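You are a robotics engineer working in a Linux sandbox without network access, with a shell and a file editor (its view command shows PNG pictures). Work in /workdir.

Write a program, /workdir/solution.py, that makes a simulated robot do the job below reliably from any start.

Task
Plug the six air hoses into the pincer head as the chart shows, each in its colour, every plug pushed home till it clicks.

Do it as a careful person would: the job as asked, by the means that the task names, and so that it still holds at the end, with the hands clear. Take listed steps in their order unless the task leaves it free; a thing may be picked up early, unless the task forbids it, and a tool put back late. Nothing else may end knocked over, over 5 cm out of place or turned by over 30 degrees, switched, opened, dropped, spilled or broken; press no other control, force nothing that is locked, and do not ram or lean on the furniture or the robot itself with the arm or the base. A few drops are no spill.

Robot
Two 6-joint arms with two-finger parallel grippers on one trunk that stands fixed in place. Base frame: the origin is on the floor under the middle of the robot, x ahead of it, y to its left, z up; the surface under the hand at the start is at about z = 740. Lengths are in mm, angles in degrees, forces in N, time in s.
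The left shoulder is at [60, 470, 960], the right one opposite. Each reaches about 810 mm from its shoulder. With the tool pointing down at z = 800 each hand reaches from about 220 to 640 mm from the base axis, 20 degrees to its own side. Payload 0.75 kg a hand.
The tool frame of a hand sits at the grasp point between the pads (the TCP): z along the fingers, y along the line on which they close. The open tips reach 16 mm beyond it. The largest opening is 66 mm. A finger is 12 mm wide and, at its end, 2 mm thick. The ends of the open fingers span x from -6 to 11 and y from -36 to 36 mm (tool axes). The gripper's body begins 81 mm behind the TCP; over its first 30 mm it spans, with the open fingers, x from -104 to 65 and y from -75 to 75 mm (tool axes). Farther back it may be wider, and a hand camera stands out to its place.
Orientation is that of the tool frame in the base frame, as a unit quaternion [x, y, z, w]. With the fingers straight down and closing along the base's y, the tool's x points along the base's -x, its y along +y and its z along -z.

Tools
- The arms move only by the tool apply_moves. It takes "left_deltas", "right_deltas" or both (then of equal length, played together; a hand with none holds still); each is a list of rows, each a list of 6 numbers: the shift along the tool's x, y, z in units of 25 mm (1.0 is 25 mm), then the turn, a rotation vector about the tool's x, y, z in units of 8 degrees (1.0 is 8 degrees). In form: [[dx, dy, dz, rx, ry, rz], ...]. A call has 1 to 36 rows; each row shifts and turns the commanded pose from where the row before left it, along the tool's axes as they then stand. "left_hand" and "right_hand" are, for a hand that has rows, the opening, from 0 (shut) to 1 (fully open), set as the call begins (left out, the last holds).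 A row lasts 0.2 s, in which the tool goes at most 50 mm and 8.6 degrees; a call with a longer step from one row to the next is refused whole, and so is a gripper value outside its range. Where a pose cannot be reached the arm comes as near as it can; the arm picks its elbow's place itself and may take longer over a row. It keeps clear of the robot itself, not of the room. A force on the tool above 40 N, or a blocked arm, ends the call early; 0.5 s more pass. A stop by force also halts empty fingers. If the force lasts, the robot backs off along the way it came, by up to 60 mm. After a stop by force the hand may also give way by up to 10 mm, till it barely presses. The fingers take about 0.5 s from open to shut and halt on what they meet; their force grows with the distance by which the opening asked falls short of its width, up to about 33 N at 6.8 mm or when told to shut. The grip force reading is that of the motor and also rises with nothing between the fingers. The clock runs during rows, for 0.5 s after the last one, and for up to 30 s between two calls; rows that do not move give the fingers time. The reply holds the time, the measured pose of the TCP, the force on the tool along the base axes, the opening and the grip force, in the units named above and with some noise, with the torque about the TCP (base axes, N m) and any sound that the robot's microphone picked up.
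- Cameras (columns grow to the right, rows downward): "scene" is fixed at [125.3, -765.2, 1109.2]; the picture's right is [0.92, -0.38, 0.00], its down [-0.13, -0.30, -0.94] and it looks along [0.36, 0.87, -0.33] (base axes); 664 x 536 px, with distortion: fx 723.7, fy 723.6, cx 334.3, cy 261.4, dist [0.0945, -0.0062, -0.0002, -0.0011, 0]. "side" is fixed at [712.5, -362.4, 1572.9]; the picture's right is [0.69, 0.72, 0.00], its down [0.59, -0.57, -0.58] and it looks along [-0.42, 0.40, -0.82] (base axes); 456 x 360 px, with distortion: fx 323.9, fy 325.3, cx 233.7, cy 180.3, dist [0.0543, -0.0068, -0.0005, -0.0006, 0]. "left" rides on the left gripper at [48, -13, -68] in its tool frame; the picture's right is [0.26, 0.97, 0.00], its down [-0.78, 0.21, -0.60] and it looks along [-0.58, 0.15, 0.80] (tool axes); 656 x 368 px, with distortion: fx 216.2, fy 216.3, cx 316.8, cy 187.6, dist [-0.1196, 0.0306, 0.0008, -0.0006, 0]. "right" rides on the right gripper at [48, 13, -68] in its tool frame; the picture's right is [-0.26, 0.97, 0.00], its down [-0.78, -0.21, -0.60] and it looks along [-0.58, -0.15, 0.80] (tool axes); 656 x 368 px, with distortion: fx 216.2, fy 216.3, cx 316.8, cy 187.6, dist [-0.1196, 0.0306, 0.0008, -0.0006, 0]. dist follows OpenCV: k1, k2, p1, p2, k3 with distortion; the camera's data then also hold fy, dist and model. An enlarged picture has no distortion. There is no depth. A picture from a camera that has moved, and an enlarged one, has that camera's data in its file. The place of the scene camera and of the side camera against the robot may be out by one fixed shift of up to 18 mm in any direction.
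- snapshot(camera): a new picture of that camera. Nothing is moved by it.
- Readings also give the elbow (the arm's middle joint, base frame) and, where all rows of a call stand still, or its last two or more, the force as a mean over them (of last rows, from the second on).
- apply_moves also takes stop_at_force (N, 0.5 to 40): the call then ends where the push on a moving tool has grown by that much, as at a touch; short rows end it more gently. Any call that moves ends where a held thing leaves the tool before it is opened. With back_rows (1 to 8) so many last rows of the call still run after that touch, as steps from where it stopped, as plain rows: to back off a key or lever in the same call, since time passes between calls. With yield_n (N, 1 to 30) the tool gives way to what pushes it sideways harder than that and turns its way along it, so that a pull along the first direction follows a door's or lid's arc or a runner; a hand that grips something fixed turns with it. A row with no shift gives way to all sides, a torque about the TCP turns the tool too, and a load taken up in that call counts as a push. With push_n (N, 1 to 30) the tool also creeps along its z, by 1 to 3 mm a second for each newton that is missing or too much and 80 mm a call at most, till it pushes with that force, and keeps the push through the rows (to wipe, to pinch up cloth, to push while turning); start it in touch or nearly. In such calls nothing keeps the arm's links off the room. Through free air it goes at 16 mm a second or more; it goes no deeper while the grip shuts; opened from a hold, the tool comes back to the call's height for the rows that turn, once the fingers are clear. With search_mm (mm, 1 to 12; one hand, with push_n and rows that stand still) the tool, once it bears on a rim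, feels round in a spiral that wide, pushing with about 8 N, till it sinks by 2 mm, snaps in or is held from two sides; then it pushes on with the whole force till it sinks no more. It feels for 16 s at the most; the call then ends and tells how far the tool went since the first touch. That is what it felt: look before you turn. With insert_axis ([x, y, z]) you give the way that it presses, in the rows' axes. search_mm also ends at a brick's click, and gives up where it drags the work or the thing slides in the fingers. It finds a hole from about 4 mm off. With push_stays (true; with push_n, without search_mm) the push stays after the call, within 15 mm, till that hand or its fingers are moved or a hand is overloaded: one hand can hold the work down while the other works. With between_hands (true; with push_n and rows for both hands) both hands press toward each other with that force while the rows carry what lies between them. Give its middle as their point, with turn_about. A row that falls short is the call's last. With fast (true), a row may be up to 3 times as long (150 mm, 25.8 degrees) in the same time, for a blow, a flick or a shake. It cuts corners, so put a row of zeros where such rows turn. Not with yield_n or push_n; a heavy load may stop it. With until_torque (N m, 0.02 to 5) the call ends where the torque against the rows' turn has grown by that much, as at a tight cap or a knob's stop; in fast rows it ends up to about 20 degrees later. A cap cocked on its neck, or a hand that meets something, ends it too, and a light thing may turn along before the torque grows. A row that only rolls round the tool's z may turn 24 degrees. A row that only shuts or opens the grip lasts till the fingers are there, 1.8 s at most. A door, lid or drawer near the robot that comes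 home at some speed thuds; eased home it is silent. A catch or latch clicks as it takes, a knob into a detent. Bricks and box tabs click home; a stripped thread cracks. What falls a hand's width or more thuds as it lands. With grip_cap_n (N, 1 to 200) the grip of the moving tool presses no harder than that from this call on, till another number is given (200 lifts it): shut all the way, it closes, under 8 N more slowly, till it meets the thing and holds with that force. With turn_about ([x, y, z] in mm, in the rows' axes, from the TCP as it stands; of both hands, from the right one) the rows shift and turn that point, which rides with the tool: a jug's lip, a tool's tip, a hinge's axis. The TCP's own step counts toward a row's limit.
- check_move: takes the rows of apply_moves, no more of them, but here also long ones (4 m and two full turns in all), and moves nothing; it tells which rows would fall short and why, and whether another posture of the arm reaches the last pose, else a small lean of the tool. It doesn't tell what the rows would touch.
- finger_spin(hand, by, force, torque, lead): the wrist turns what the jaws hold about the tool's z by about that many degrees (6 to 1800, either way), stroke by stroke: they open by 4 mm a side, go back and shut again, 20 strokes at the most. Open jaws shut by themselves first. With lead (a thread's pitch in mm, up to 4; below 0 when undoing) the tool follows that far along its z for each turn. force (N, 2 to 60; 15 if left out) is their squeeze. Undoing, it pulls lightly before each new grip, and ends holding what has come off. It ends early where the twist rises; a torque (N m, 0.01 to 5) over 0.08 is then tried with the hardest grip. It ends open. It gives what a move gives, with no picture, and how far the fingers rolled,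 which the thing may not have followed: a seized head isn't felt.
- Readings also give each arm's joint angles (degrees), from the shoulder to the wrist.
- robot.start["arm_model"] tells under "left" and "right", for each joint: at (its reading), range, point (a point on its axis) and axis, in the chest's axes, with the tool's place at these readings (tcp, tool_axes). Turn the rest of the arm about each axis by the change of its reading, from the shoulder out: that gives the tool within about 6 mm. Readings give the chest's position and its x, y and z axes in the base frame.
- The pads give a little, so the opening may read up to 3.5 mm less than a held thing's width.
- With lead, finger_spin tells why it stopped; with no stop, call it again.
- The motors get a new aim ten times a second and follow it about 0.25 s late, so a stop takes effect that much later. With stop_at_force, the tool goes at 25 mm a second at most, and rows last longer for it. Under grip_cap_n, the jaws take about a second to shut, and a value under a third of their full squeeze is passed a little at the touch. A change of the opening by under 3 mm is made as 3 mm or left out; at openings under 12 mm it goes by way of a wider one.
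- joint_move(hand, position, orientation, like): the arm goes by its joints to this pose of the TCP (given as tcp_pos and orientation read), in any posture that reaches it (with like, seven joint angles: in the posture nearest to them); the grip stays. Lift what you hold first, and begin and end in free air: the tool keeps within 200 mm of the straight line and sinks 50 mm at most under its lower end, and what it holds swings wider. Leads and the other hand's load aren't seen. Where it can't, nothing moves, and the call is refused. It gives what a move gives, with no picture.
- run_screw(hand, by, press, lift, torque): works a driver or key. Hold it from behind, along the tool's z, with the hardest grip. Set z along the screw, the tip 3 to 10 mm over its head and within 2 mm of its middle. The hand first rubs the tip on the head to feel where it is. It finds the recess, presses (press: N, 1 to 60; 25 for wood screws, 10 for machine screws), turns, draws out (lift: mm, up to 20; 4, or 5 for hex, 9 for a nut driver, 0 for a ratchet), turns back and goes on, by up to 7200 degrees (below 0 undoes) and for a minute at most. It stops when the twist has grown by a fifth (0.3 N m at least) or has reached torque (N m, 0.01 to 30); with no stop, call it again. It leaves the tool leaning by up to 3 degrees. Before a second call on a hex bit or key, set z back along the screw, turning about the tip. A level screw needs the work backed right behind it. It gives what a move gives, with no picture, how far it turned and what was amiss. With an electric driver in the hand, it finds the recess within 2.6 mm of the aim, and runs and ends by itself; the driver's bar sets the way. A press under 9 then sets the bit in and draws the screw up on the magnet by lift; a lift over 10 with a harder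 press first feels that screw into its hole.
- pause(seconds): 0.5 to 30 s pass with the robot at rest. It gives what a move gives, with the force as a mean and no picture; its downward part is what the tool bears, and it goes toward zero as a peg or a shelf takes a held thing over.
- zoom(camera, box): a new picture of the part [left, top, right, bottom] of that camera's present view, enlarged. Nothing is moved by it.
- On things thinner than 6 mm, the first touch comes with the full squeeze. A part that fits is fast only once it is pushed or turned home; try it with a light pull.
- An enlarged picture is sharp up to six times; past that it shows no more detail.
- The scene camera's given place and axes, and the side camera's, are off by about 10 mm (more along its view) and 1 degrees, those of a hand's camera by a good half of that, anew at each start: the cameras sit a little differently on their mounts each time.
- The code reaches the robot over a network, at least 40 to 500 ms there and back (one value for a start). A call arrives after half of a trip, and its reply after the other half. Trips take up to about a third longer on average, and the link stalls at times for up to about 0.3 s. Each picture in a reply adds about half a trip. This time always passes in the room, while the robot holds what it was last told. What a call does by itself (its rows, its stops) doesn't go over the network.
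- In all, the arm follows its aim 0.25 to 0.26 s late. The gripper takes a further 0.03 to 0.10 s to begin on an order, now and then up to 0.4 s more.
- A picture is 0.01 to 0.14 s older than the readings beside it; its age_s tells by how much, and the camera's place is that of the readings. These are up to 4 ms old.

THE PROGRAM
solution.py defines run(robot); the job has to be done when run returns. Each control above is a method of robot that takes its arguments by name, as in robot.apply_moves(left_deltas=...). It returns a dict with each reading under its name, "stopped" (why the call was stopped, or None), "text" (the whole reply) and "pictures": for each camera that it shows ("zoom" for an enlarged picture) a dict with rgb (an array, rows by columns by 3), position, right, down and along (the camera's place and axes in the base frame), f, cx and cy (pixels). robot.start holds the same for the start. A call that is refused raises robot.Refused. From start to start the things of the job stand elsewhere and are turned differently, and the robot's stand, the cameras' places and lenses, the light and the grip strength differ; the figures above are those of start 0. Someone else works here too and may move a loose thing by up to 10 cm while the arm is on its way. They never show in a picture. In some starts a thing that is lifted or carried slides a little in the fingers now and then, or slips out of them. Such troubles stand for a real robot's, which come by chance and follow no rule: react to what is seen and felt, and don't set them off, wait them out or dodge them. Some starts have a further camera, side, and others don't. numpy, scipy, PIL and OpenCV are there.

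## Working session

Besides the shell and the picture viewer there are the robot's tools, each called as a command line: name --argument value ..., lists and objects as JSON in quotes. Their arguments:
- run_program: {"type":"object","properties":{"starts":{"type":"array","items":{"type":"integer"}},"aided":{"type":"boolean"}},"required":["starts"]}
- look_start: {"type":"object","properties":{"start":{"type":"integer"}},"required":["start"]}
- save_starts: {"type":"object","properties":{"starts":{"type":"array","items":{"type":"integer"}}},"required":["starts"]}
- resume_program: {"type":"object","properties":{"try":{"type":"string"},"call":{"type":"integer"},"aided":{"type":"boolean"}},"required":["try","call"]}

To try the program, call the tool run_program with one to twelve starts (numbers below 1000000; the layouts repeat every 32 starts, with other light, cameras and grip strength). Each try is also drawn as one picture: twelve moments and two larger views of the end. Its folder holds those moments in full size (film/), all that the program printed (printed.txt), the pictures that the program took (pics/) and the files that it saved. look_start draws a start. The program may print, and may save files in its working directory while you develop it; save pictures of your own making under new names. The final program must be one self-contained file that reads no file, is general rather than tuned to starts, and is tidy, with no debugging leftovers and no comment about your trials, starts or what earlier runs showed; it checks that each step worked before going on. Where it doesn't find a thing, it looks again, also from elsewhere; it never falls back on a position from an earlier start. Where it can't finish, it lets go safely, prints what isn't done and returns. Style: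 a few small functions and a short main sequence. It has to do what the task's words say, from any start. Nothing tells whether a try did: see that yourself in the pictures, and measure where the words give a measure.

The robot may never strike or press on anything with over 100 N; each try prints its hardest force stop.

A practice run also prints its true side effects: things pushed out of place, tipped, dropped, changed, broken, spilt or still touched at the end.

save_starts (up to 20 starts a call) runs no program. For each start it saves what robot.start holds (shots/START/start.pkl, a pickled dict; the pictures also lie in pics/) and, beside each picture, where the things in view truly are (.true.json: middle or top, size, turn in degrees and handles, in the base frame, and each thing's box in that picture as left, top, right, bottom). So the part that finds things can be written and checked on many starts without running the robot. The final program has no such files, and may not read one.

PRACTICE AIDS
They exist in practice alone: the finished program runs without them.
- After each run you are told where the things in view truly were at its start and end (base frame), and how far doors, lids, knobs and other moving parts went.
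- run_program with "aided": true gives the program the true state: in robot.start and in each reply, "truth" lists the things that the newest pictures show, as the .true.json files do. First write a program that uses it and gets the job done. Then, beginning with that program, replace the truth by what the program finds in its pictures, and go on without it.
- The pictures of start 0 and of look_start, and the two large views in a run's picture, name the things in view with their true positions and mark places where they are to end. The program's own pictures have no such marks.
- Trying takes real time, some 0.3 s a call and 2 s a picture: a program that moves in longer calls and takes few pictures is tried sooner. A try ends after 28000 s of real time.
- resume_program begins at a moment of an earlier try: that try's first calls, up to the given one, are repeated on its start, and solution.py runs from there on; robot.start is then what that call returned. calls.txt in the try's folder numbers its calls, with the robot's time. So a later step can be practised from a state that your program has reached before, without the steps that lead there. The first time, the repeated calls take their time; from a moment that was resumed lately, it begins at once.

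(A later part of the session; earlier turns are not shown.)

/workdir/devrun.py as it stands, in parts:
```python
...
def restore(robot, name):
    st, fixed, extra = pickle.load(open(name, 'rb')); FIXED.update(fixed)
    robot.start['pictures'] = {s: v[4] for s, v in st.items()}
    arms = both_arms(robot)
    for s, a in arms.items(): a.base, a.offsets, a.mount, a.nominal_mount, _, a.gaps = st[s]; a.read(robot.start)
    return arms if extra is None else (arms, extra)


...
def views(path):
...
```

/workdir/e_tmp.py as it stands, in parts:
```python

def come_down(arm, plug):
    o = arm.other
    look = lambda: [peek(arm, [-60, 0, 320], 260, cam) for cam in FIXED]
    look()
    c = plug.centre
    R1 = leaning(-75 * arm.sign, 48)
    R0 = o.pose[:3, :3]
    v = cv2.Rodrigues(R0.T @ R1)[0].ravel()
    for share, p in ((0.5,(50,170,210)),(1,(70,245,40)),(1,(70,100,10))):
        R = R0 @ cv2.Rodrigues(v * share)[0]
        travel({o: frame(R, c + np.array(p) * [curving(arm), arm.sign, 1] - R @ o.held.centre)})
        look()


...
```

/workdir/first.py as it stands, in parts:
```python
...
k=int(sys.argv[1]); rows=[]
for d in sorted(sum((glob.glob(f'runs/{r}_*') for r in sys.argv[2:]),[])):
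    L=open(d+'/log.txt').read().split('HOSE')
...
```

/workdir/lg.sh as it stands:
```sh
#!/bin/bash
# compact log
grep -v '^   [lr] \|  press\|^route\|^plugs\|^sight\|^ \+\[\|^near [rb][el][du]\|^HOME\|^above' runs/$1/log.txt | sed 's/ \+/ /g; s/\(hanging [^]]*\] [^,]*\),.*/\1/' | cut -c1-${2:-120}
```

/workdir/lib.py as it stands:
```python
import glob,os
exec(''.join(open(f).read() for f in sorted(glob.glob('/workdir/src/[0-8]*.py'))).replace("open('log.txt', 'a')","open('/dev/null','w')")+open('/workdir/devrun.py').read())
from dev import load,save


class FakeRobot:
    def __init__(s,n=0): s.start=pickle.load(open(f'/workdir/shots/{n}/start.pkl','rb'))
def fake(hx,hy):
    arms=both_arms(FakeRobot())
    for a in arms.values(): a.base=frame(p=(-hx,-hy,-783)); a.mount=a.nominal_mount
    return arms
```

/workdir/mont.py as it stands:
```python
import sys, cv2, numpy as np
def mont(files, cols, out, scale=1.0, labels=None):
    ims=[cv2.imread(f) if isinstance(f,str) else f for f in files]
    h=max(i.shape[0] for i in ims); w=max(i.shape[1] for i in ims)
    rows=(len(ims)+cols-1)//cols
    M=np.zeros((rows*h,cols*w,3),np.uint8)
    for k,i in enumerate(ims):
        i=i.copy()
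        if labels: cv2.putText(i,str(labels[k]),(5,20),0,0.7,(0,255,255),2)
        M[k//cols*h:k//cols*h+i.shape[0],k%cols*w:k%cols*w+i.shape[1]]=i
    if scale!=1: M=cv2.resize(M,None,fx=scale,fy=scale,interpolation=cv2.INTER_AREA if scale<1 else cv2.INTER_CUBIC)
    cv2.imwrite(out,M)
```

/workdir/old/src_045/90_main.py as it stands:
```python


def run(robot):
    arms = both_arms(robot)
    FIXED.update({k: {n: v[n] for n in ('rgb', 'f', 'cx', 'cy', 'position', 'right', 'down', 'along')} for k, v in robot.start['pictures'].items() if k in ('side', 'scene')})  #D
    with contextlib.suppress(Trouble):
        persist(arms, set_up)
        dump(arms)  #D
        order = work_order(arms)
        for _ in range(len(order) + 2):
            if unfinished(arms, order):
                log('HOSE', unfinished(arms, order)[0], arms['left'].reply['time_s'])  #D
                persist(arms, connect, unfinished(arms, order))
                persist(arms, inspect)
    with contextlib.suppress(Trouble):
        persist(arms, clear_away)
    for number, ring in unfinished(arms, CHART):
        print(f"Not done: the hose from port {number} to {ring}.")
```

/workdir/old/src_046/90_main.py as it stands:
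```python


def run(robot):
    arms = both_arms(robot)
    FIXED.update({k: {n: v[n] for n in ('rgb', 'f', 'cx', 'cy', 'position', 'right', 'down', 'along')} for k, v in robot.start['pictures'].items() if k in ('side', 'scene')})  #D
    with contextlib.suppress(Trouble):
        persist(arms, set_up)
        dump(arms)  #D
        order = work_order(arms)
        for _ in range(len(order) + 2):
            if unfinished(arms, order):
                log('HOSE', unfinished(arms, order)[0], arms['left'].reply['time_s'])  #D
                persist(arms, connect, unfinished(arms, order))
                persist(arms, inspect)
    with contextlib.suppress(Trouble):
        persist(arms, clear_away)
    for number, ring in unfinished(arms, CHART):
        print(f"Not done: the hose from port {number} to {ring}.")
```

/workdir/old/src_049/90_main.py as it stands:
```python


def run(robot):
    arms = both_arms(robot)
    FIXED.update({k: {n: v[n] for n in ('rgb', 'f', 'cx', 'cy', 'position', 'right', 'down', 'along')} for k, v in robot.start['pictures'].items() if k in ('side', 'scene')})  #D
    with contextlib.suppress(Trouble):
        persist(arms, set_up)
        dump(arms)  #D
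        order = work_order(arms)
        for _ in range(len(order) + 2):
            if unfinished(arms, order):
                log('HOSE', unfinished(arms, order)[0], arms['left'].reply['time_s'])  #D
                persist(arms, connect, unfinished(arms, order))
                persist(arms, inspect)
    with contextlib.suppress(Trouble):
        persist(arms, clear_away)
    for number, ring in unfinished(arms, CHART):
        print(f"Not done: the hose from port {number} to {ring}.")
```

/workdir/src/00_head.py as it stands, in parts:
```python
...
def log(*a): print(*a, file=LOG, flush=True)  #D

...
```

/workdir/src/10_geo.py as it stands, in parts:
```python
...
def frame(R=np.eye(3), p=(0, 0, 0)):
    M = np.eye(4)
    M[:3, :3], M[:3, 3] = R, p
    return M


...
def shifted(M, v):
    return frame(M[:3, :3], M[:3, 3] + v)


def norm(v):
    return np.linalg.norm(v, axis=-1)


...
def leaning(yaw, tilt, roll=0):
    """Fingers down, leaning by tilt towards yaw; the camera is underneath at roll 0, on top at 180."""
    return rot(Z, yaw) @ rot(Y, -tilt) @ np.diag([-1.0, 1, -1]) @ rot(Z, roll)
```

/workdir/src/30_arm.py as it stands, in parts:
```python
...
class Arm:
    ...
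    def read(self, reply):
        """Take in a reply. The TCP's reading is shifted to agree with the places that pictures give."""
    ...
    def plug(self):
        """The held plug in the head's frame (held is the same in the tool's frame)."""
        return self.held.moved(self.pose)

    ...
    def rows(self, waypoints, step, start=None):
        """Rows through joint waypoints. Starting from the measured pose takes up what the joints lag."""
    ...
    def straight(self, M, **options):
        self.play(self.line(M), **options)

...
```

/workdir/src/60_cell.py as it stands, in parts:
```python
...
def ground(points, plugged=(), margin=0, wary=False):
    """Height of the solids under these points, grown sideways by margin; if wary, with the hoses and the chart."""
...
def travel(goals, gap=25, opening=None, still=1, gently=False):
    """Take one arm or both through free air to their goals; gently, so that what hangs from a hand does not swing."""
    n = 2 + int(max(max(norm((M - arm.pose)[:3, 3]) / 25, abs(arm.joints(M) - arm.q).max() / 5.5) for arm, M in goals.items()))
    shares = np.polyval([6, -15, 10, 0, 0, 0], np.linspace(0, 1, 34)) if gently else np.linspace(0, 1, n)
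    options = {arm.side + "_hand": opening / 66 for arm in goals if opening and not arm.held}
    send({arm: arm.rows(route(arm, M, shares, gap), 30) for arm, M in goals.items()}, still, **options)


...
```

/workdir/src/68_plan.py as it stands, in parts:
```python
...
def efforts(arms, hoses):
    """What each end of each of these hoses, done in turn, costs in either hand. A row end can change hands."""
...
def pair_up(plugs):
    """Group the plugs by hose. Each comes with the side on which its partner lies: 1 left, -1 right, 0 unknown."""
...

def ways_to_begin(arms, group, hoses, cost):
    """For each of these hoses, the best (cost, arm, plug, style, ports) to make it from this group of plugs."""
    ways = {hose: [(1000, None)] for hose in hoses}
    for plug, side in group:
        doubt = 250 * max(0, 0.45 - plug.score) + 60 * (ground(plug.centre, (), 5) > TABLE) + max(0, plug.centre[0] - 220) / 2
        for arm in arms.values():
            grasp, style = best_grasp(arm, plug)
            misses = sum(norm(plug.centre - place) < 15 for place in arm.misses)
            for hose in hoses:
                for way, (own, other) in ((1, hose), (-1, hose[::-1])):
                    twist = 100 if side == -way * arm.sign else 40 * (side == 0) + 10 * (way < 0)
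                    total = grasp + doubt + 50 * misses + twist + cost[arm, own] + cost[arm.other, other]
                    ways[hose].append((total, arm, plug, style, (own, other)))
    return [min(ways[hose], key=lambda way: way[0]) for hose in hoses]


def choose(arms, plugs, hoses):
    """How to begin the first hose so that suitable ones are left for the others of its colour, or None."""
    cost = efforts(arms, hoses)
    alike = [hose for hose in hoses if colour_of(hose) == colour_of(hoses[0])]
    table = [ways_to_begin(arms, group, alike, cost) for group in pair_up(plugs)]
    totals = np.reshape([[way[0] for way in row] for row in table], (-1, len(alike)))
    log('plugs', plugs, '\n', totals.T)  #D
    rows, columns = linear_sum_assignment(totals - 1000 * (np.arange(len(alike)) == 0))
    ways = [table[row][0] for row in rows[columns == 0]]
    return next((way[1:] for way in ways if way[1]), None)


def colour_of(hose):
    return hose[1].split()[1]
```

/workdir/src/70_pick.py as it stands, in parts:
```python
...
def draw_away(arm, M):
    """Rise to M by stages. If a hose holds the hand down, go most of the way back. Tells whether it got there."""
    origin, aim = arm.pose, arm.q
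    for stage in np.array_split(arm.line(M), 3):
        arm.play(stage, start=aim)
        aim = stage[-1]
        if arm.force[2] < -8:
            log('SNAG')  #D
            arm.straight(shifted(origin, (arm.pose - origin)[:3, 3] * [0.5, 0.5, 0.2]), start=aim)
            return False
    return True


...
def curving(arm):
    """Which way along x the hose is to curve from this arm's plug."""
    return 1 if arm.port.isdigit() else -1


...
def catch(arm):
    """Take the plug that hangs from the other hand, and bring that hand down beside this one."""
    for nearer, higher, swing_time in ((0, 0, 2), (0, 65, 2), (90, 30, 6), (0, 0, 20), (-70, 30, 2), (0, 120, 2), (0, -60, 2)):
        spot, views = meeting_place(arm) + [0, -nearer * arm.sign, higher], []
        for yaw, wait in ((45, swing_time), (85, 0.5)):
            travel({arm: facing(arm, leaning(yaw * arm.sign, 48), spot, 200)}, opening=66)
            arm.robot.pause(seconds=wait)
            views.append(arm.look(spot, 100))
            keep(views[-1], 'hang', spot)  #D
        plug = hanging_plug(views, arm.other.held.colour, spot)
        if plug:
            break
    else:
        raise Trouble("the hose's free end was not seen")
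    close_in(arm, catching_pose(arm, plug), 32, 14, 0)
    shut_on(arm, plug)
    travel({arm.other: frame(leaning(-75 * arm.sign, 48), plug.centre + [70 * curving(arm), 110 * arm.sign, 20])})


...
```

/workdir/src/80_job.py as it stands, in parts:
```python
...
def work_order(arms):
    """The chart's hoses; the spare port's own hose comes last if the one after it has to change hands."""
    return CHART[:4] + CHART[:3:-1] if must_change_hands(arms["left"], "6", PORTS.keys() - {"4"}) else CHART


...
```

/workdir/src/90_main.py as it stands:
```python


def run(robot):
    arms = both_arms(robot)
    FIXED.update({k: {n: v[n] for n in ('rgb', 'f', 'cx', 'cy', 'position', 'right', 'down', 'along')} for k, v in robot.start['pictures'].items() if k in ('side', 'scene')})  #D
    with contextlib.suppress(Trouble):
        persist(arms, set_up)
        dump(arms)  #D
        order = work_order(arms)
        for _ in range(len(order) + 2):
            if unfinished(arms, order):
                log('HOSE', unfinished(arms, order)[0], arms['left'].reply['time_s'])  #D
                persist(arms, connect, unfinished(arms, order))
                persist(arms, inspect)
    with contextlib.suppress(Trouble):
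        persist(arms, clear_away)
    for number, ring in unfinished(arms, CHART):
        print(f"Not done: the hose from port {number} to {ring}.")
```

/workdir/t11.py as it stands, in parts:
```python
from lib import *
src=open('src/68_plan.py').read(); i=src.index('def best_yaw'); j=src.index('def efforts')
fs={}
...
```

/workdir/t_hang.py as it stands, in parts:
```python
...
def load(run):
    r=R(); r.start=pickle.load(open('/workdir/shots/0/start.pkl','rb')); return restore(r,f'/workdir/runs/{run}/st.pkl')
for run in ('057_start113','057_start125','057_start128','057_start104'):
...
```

View /workdir/v/a.png

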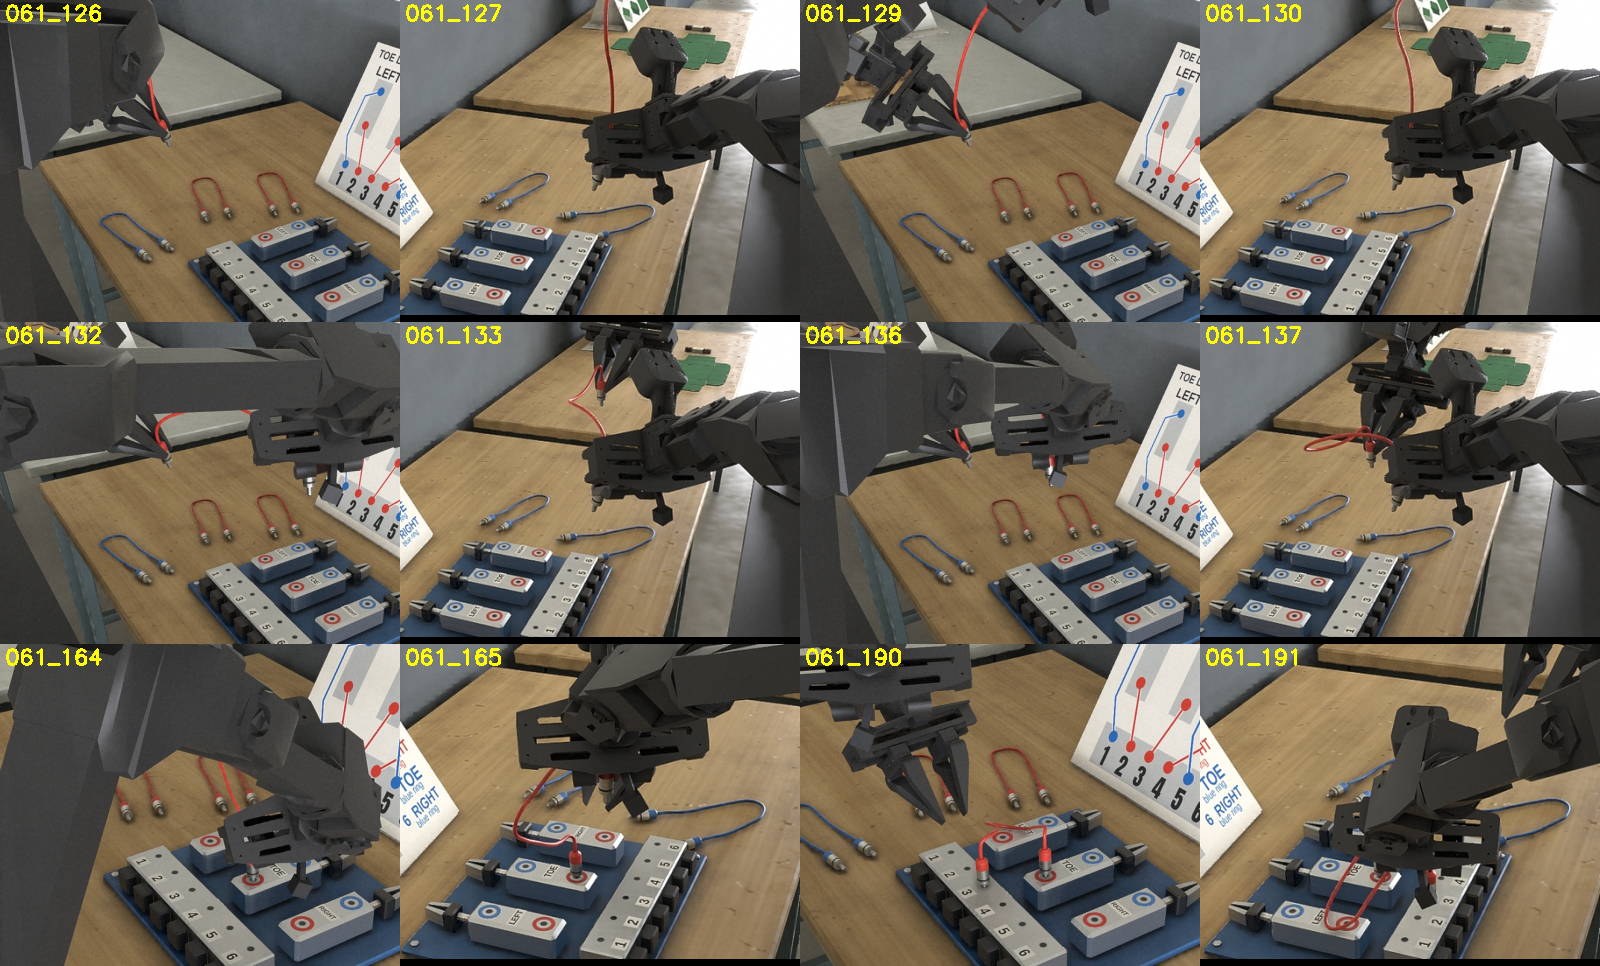

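```bash
cd /workdir && python3 - <<'EOF'
p='src/70_pick.py'
s=open(p).read()
s=s.replace('''def come_down(arm, plug):
    travel({arm.other: frame(leaning(-75 * arm.sign, 48), plug.centre + [70 * curving(arm), 110 * arm.sign, 20])})


''','').replace('''    come_down(arm, plug)
''','''    travel({arm.other: frame(leaning(-75 * arm.sign, 48), plug.centre + [70 * curving(arm), 110 * arm.sign, 20])})
''')
open(p,'w').write(s)
EOF
diff src/70_pick.py old/src_049/70_pick.py | grep -c '^[<>]'; cat > t_choose.py <<'EOF'
from lib import *
import sys,lib,multiprocessing as mp
class R: pass
def ld(run):
    r=R(); r.start=pickle.load(open('/workdir/shots/0/start.pkl','rb')); return restore(r,f'/workdir/runs/{run}/st.pkl')
def job(d):
    run=d[5:]; arms=ld(run); vs=[v for v in views(run) if v[0]=='survey']; out=[]
    order=work_order(arms)
    for k in (0,1):
        P=sorted(vs[2*k][2][0]+vs[2*k+1][2][0],key=lambda p:-p.score)
        P=[p for p in P if p.score>0.33 and p.centre[0]<315 and ground(p.centre,arms['left'].plugged,12)<=0]
        P=[p for i,p in enumerate(P) if all(norm(p.centre-b.centre)>15 for b in P[:i])]
        hoses=order[k:]; cost=efforts(arms,hoses); alike=[h for h in hoses if colour_of(h)==colour_of(hoses[0])]
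        res=[]
        for pen in (0,40,80):
            c={key:v+pen*0 for key,v in cost.items()}
            lib.PEN=pen
            table=[lib.ways_to_begin(arms,g,alike,c) for g in pair_up(P)]
            T=np.reshape([[w[0] for w in r] for r in table],(-1,len(alike))); rows,cols=linear_sum_assignment(T-1000*(np.arange(len(alike))==0))
            ws=[table[rows[cols==j][0]][j] for j in range(3) if (cols==j).any()]
            res.append(' '.join(f"{w[1].side[0].upper()}{'row' if w[4][0].isdigit() else 'RING'}{w[3][0]}:{w[0]:.0f}" if w[1] else '-' for w in ws))
        if 'RING' in res[0].split()[0]: out.append(f'{run[:3]}/{run[9:]} {k} '+' | '.join(res))
        arms['left'].plugged.update({p:True for p in order[k]})
    return out
import inspect as I_
src=open('src/68_plan.py').read(); src=src[src.index('def ways_to_begin'):src.index('def choose')].replace('10 * (way < 0)','(10 + PEN * ("TOE" in hose[1])) * (way < 0)')
exec(src,lib.__dict__)
with mp.Pool(4) as p:
    for o in p.map(job,sorted(sum((glob.glob(f'runs/{r}_*') for r in ('045','046','049','057')),[]))):
        for l in o: print(l)
EOF
time python3 t_choose.py
```

```text
28
045/40 1 LRING42:28 Rrow42:60 RRING42:90 | Rrow42:18 LRING42:70 RRING42:90 | Rrow42:18 LRING42:70 RRING42:90
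045/41 1 RRING42:56 Rrow42:54 Lrow42:60 | Lrow42:46 Rrow42:54 RRING42:70 | Lrow42:46 Rrow42:54 RRING42:70
045/43 0 LRING42:32 Rrow42:30 Lrow42:70 | Rrow42:22 LRING42:40 Lrow42:70 | Rrow42:22 LRING42:40 Lrow42:70
045/51 0 LRING42:44 Rrow42:40 Lrow42:56 | Rrow42:18 LRING42:66 Lrow42:56 | Rrow42:18 LRING42:66 Lrow42:56
046/55 1 LRING42:24 Rrow42:69 RRING42:62 | Rrow42:14 LRING42:79 RRING42:62 | Rrow42:14 LRING42:79 RRING42:62
046/56 0 LRING42:28 Rrow42:38 Lrow42:56 | Rrow42:18 LRING42:48 Lrow42:56 | Rrow42:18 LRING42:48 Lrow42:56
046/60 0 LRING0:78 Rrow42:64 Lrow42:56 | Rrow42:22 LRING0:120 Lrow42:56 | Rrow42:22 LRING0:120 Lrow42:56
049/65 1 LRING42:44 Rrow42:67 RRING42:73 | Rrow42:18 LRING42:93 RRING42:73 | Rrow42:18 LRING42:93 RRING42:73
049/67 0 LRING42:30 Rrow42:40 Lrow42:70 | Rrow42:28 LRING42:42 Lrow42:70 | Rrow42:28 LRING42:42 Lrow42:70
049/76 0 LRING42:26 Rrow42:55 Lrow42:65 | Rrow42:24 LRING42:57 Lrow42:65 | Rrow42:24 LRING42:57 Lrow42:65
049/79 0 LRING42:47 Rrow42:30 Lrow42:102 | Rrow42:22 LRING42:55 Lrow42:102 | Rrow42:22 LRING42:55 Lrow42:102
049/79 1 RRING42:50 Rrow0:66 Lrow42:70 | Lrow42:50 Rrow0:66 RRING42:70 | Lrow42:50 Rrow0:66 RRING42:70
049/81 0 RRING42:42 LRING42:59 Lrow42:74 | Lrow42:13 LRING42:59 RRING42:102 | Lrow42:13 LRING42:59 RRING42:102
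049/86 0 LRING0:61 Rrow42:69 Lrow42:56 | Rrow42:26 LRING0:104 Lrow42:56 | Rrow42:26 LRING0:104 Lrow42:56
049/86 1 LRING42:27 Rrow42:68 RRING42:67 | Rrow42:17 LRING42:78 RRING42:67 | Rrow42:17 LRING42:78 RRING42:67
049/93 0 LRING42:45 Rrow42:56 Lrow42:68 | Rrow42:21 LRING42:80 Lrow42:68 | Rrow42:21 LRING42:80 Lrow42:68
057/104 1 LRING42:28 Rrow42:60 RRING42:98 | Rrow42:18 LRING42:70 RRING42:98 | Rrow42:18 LRING42:70 RRING42:98
057/113 0 RRING42:23 LRING42:59 Lrow42:74 | Lrow42:13 LRING42:59 RRING42:84 | Lrow42:13 LRING42:59 RRING42:84
057/113 1 RRING42:58 Rrow42:95 Lrow0:90 | Lrow0:78 Rrow42:95 RRING42:70 | Lrow0:78 Rrow42:95 RRING42:70
057/114 0 LRING0:80 Rrow42:38 Lrow42:56 | Rrow42:17 LRING0:101 Lrow42:56 | Rrow42:17 LRING0:101 Lrow42:56
057/115 0 LRING0:58 Rrow42:40 Lrow42:56 | Rrow42:18 LRING0:80 Lrow42:56 | Rrow42:18 LRING0:80 Lrow42:56
real	0m35.067s
user	1m3.872s
sys	0m5.146s
```

```bash
cd /workdir && python3 - <<'EOF'
p='src/68_plan.py'
s=open(p).read()
old='''                    twist = 100 if side == -way * arm.sign else 40 * (side == 0) + 10 * (way < 0)
                    total = grasp + doubt + 50 * misses + twist + cost[arm, own] + cost[arm.other, other]
'''
new='''                    twist = 100 if side == -way * arm.sign else 40 * (side == 0)
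                    toppling = (way < 0) * (50 if "TOE" in own else 10)  # a middle hose would fall on other ports
                    total = grasp + doubt + 50 * misses + twist + toppling + cost[arm, own] + cost[arm.other, other]
'''
assert old in s
open(p,'w').write(s.replace(old,new))
EOF
grep -B4 -A8 SNAG runs/057_start105/log.txt | sed 's/ \+/ /g' | cut -c1-130; ./lg.sh 057_start101 110 | grep -v "^contact\|^inspect\|^started\|^stands\|^cal"
```

```text
 press 0 sunk 6.0 [-0. -0. 0.] 0
 r 695.4 p [131.1 -5.3 48.6] e [-0.7 -0.8 0.2] F [-3.6 -1.8 0.5] q [ 29 54 61 55 46 -85] w 27.6 
 r 696.6 p [125. -21.4 53.1] e [ -3.1 1.6 -23.4] F [ 8.3 4.7 -3.7] q [ 28 51 65 55 46 -85] w 27.6 
 r 697.8 p [116.6 -33.8 71.9] e [ -8.7 6.8 -32.7] F [10.5 6.7 -8.3] q [ 27 47 69 54 47 -85] w 27.6 
SNAG
 r 699.3 p [121.6 -20.5 43.3] e [-2.2 -1. -9.9] F [-5.9 -3.3 2.5] q [ 28 51 67 57 44 -88] w 27.6 
 r 700.7 p [152.1 -12.8 47.7] e [-18.8 15.9 -7.3] F [-14.7 -6.9 1.2] q [ 27 60 48 49 54 -79] w 29.1 
 r 701.9 p [172.6 -47.3 70.1] e [ 16.3 -16.1 -8.4] F [11.8 5.2 -3.1] q [ 23 56 51 50 54 -79] w 27.6 
 r 703.1 p [174.3 -63.6 101.2] e [ 13.9 -13.9 -8. ] F [10.6 4.1 -2.7] q [ 22 52 54 50 56 -79] w 27.6 
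 r 704.3 p [177.3 -84.2 131.5] e [ 12.8 -16.1 -8.5] F [12.1 4.6 -1.5] q [ 20 48 56 49 58 -78] w 27.6 
HOME TOE blue
 l 712.4 p [ 50.9 359.8 149.6] e [ 0.9 -0.2 -0.4] F [-4.2 0.8 -0.9] q [ 4 22 95 46 68 74] w 66.0 
 r 712.4 p [ 80.3 -293.2 151.5] e [30.3 66.8 1.5] F [ 6.5 -0.5 -1.1] q [-1 25 90 45 72 31] w 65.7 
HOSE ('3', 'TOE red') 215.4
near left red[-22.7 203.4 -36.2]h-90p0s0.39 (42, 0)
shut [ 7.4 0. 17.1] [ 7.4 -0. 6.7]
hanging [-97.6 -48.5 215. ] [red[-81. -63.6 217.1]h-115p-86s0.60
shut [ 9.1 -0. 13.6] [ 7.5 -0. 6.7]
PORT TOE red right 70 6 295.7
held [ 9.6 0.3 12.6] tip [24.9 1.1 26.9] ang 43.0 2.3 [0.47, 0.48, 0.48]
PORT 3 left -80 5 339.5
held [ 8.1 0.1 16.9] tip [23.7 0.4 31. ] ang 41.9 0.7 [0.47, 0.47, 0.47]
PORT 3 left -80 5 392.6
PORT TOE red right 70 10 430.8
HOSE ('5', 'TOE blue') 488.3
near right blue[ 90.4 -217.7 -36.2]h82p0s0.54 (42, 0)
shut [ 7.4 -0. 16.6] [7.4 0. 6.7]
hanging [-97.6 -48.5 215. ] [blue[-78.2 -30.6 220.2]h116p-86s0.49
shut [10.6 0. 12.2] [7.5 0. 6.6]
PORT TOE blue left -80 17 568.9
held [10.6 0.1 12. ] tip [26.4 -0.1 25.8] ang 41.2 -0.4 [0.45, 0.46, 0.46]
PORT 5 right 80 5 611.1
held [ 9.4 -0.2 16.6] tip [26.6 0.1 28.7] ang 34.9 0.9 [0.48, 0.48, 0.48]
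PORT 5 right 80 5 665.6
PORT TOE blue left -80 16 705.5
HOSE ('2', 'LEFT red') 776.5
near right red[ -52.9 -201.2 -36.2]h86p0s0.50 (42, 0)
shut [ 7.2 -0. 16.7] [ 7.4 -0. 6.7]
hanging [-97.6 -48.5 215. ] [red[-80.3 -35.1 211.1]h113p-85s0.51
shut [ 8.9 0. 13.6] [7.5 0. 6.6]
PORT LEFT red left -70 3 864.9
held [11.2 0. 14.2] tip [26.4 -0.3 28.6] ang 43.3 -1.0 [0.45, 0.46, 0.47]
PORT 2 right 30 54 909.9
held [ 8.1 0.2 17.6] tip [23.6 0.6 31.8] ang 42.4 1.1 [0.45, 0.47, 0.47]
PORT 2 left -70 10 962.7
PORT LEFT red left -80 5 994.2
HOSE ('1', 'LEFT blue') 1049.5
near right blue[ 225.2 -213.1 -36.2]h83p0s0.61 (42, -16)
shut [ 3.9 -0. 19.1] [7.4 0. 6.8]
TROUBLE stopped in row 6 (right hand): the held thing left the tool; the commanded pose is now the measured on
near right blue[ 194.8 -237.2 -36.2]h86p-0s0.43 (42, -8)
near right blue[ 183.2 -208.1 -36.2]h99p0s0.60 (42, -16)
shut [ 2.7 -0. 20.8] [7.4 0. 6.7]
hanging [-97.6 -48.5 215. ] [blue[-69.9 -32.1 213.5]h89p-85s0.61
shut [ 9. 0. 13.7] [7.5 0. 6.7]
PORT LEFT blue left -90 11 1169.4
held [ 8.5 0.4 11.8] tip [24.1 0. 25.8] ang 42.0 -1.1 [0.49, 0.49, 0.49]
PORT 4 right 10 37 1208.8
held [ 2. 0. 21.7] tip [18.9 0.3 34.1] ang 36.3 0.7 [0.59, 0.59, 0.59]
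TROUBLE stopped in row 4 (right hand): the held thing left the tool; the commanded pose is now the measured on
PORT LEFT blue left -90 11 1257.3
shut [ 9.6 0. 11.9] [ 7.5 -0. 6.7]
TROUBLE stopped in row 10 (left hand): the force on the tool passed its limit at 40 N (the readings are from a
SNAG
SNAG
SNAG
TROUBLE stopped in row 8 (left hand): the force on the tool passed its limit at 40 N (the readings are from af
hanging [-97.6 -48.5 215. ] [blue[ -98.3 -112.6 224.9]h118p-59s0.53
shut [ 8.9 0. 13.9] [7.4 0. 6.8]
PORT LEFT blue left -90 12 1378.0
held [13.4 0.2 15.9] tip [34.2 0.5 18.5] ang 7.3 0.9 [0.18, 0.49, 0.49]
TROUBLE the plug did not sit properly in the fingers 1401.2
hanging [-97.6 -48.5 215. ] [blue[-103.2 8.6 226. ]h-146p-82s0.38
shut [ 9.5 0. 14.5] [7.4 0. 6.7]
PORT LEFT blue left -90 11 1466.8
held [ 6.2 -0.1 20.5] tip [21.4 -1.3 34.9] ang 43.4 -3.2 [0.25, 0.39, 0.39]
PORT 4 right 20 48 1510.9
held [10.2 0.3 14.1] tip [25.5 0.6 28.5] ang 43.2 1.0 [0.48, 0.52, 0.52]
PORT 4 left 0 50 1567.5
shut [10.9 0. 15. ] [7.5 0. 6.6]
PORT 1 left -70 8 1599.9
held [11.4 0.7 13.3] tip [27.4 0.6 27. ] ang 40.5 -0.2 [0.4, 0.4, 0.42]
PORT 1 left -70 8 1658.8
PORT LEFT blue left -90 11 1687.0
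HOSE ('4', 'RIGHT red') 1743.9
near left red[136. 235. -36.2]h-88p0s0.41 (42, 0)
shut [ 8.3 0. 18.6] [7.4 0. 6.7]
hanging [-97.6 -48.5 215. ] [red[-79.1 -62.2 216.9]h-117p-86s0.62
shut [10.9 -0. 12.9] [ 7.5 -0. 6.6]
PORT RIGHT red right 80 6 1822.3
held [11.6 -0. 12.4] tip [26.7 0.6 27. ] ang 44.1 1.7 [0.38, 0.4, 0.41]
PORT 4 left 0 41 1863.8
held [ 8.6 -0.3 18.1] tip [24.1 -0.1 32.3] ang 42.7 0.6 [0.47, 0.47, 0.47]
PORT 4 right 20 48 1912.8
PORT RIGHT red right 80 6 1948.5
HOSE ('6', 'RIGHT blue') 2008.8
near left blue[ -9. 266.3 -36.2]h-112p0s0.51 (42, 0)
shut [ 8.3 0. 16.7] [ 7.4 -0. 6.7]
hanging [-97.6 -48.5 215. ] [blue[-80.4 -63.5 207. ]h-119p-87s0.63
shut [10.6 -0. 14. ] [ 7.5 -0. 6.7]
PORT RIGHT blue right 80 15 2089.7
held [12.1 0.2 14.6] tip [27.1 0.6 29.4] ang 44.7 1.1 [0.35, 0.36, 0.36]
PORT 6 left 0 35 2129.6
held [ 8.6 -0.4 16.9] tip [24.2 -0.3 30.9] ang 41.7 0.3 [0.48, 0.49, 0.49]
PORT 6 right 80 9 2186.4
PORT RIGHT blue right 80 16 2217.9
```

```bash
cd /workdir && python3 - <<'EOF'
import re,glob,collections
C=collections.defaultdict(lambda:[0,0,[]])
for d in sorted(sum((glob.glob(f'runs/{r}_*') for r in ('043','045','046','049','057')),[])):
    for k,L in enumerate(open(d+'/log.txt').read().split('HOSE')[1:]):
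        near=re.search(r'^near (left|right) (\S+\[.*?\])h(-?\d+)\S* \((-?\d+), (-?\d+)\)',L,re.M)
        if not near: continue
        key=(int(near[4]),abs(int(near[5]))); t=re.findall(r'^TROUBLE (.*)',L,re.M)
        C[key][0]+=1
        if t: C[key][1]+=1; C[key][2].append(f"{d[5:8]}/{d[14:]}#{k} "+re.sub(r'stopped in row \d+ ','',t[0])[:44])
for k in sorted(C):
    print(k,C[k][:2])
    for x in C[k][2]: print('     ',x)
EOF
```

```text
(0, 0) [10, 0]
(0, 8) [3, 2]
      046/55#5 (left hand): the force on the tool passed it
      046/58#5 a plug slipped out of the fingers 1524.4
(0, 16) [6, 0]
(0, 24) [2, 0]
(20, 16) [1, 0]
(42, 0) [287, 10]
      043/13#2 (left hand): the force on the tool passed it
      043/3#4 (left hand): the held thing left the tool; t
      045/44#3 (left hand): the force on the tool passed it
      046/61#2 the plug has come out of port 2 961.9
      046/62#1 (right hand): the held thing left the tool; 
      046/62#2 (left hand): the held thing left the tool; t
      049/81#1 (right hand): the arm was blocked (hand on s
      049/86#3 the plug did not stay in port LEFT blue 1125
      049/93#2 the fingers missed the plug 958.3
      057/113#3 the plug in port 1 did not click 1549.7
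(42, 8) [26, 3]
      045/32#3 (left hand): the force on the tool passed it
      046/35#2 (right hand): the held thing left the tool; 
      046/54#0 (left hand): the held thing left the tool; t
(42, 16) [11, 2]
      057/101#3 (right hand): the held thing left the tool; 
      057/113#2 the plug in port LEFT red did not click 945.
```

```bash
cd /workdir && python3 - <<'EOF'
p='src/70_pick.py'
s=open(p).read()
old="arm.straight(shifted(origin, (arm.pose - origin)[:3, 3] * [0.5, 0.5, 0.2]), start=aim)"
new="arm.straight(shifted(origin, (M - origin)[:3, 3] * [0.55, 0.55, 0.25]), start=aim)"
assert old in s
open(p,'w').write(s.replace(old,new))
EOF
python3 - <<'EOF'
import glob,cv2,re,sys
sys.path.insert(0,'/workdir')
from lib import *
from mont import mont
ims=[];names=[]
for d in sorted(glob.glob('runs/057_*')+glob.glob('runs/049_*')):
    v=[x for x in views(d[5:]) if x[0]=='hang']
    best=None
    for t,w,e in v:
        g=w.rgb.min(2); n=(g>150).mean()
        if best is None or n>best[0]: best=(n,w)
    im=cv2.imread(d+'/pics/000_scene.png'); ims.append(im); names.append(d[14:])
mont(ims,6,'v/a.png',0.4,names)
EOF
```

```text
(no output)
```

View /workdir/v/a.png

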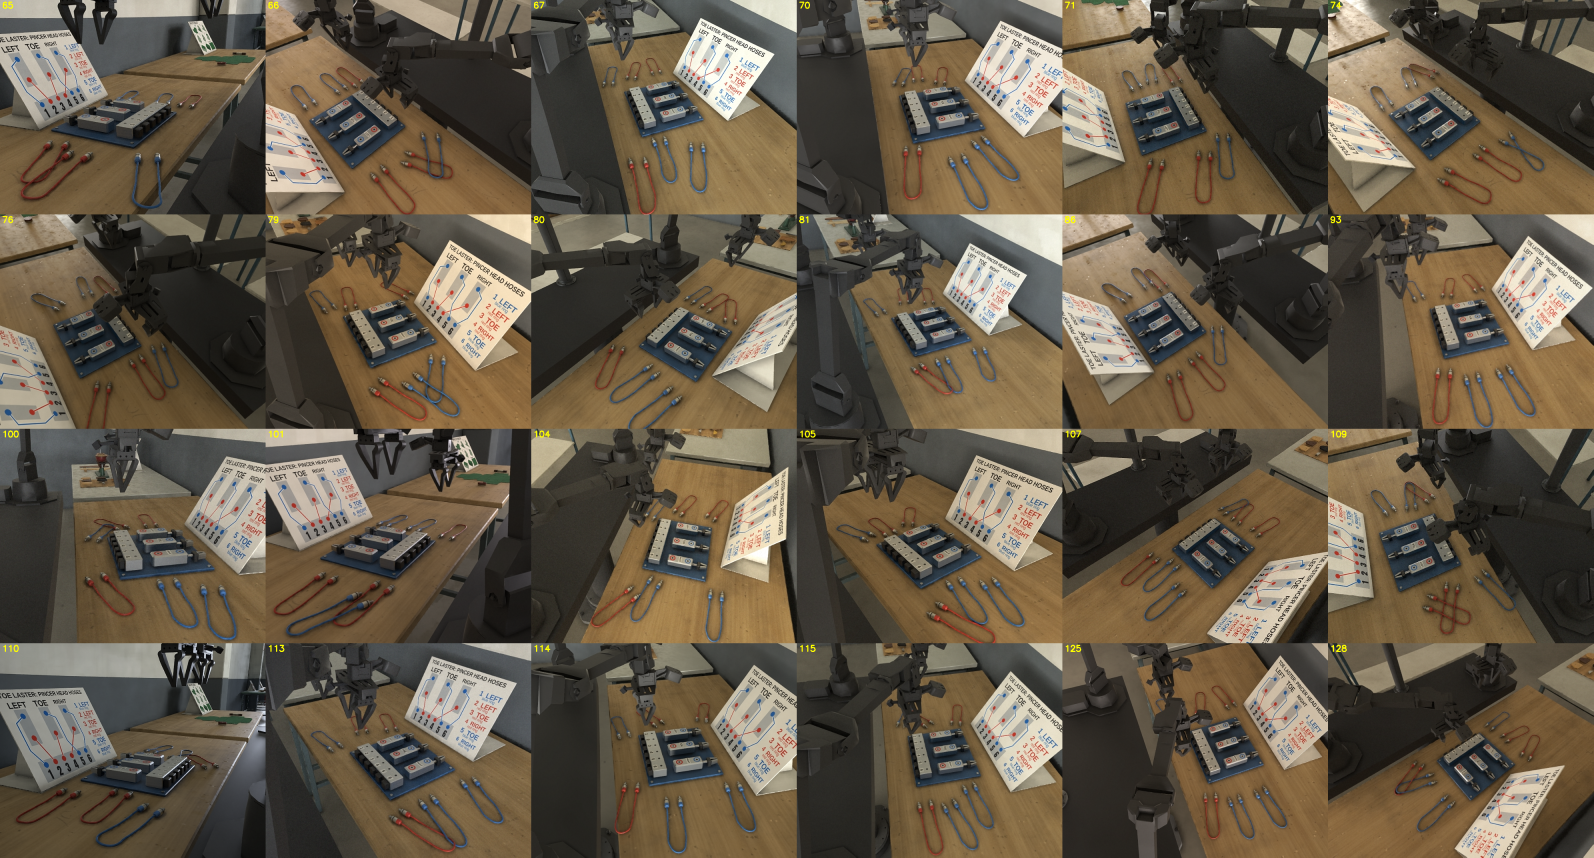

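```bash
cd /workdir; ls; cat mk.sh; wc -l src/*
```

```text
__pycache__
base.py
cal0.py
cn.sh
dev.py
devrun.py
e.py
e_full.py
e_hook.py
e_res.py
e_roll.py
e_slump.py
e_snag.py
e_snag2.py
e_tmp.py
entry.py
exp0.py
ext.py
fin.py
first.py
heads.pkl
kin.py
kv.py
lag.py
last.py
lg.sh
lib.py
log.txt
m1.py
mk.sh
mont.py
old
pairs.py
pics
pk.py
plan_test.py
plot.py
pushes.py
ring.py
roll.sh
runs
seq.py
shots
show.py
solution.py
src
start0
t.py
t10.py
t11.py
t12.py
t2.py
t3.py
t4.py
t5.py
t6.py
t7.py
t8.py
t9.py
t_choose.py
t_hang.py
t_reach.py
tr.sh
truth.py
v
vis0.py
vis1.py
#!/bin/bash
# dev build: library + helpers + main (or an experiment)
cd /workdir; cat src/[0-8]*.py devrun.py ${1:-src/90_main.py} > solution.py; python3 -m py_compile solution.py
   28 src/00_head.py
   52 src/10_geo.py
   54 src/20_kin.py
  154 src/30_arm.py
   92 src/40_view.py
   71 src/50_plug.py
  111 src/60_cell.py
   64 src/65_find.py
  119 src/68_plan.py
  168 src/70_pick.py
  174 src/75_insert.py
  122 src/80_job.py
   18 src/90_main.py
 1227 total
```

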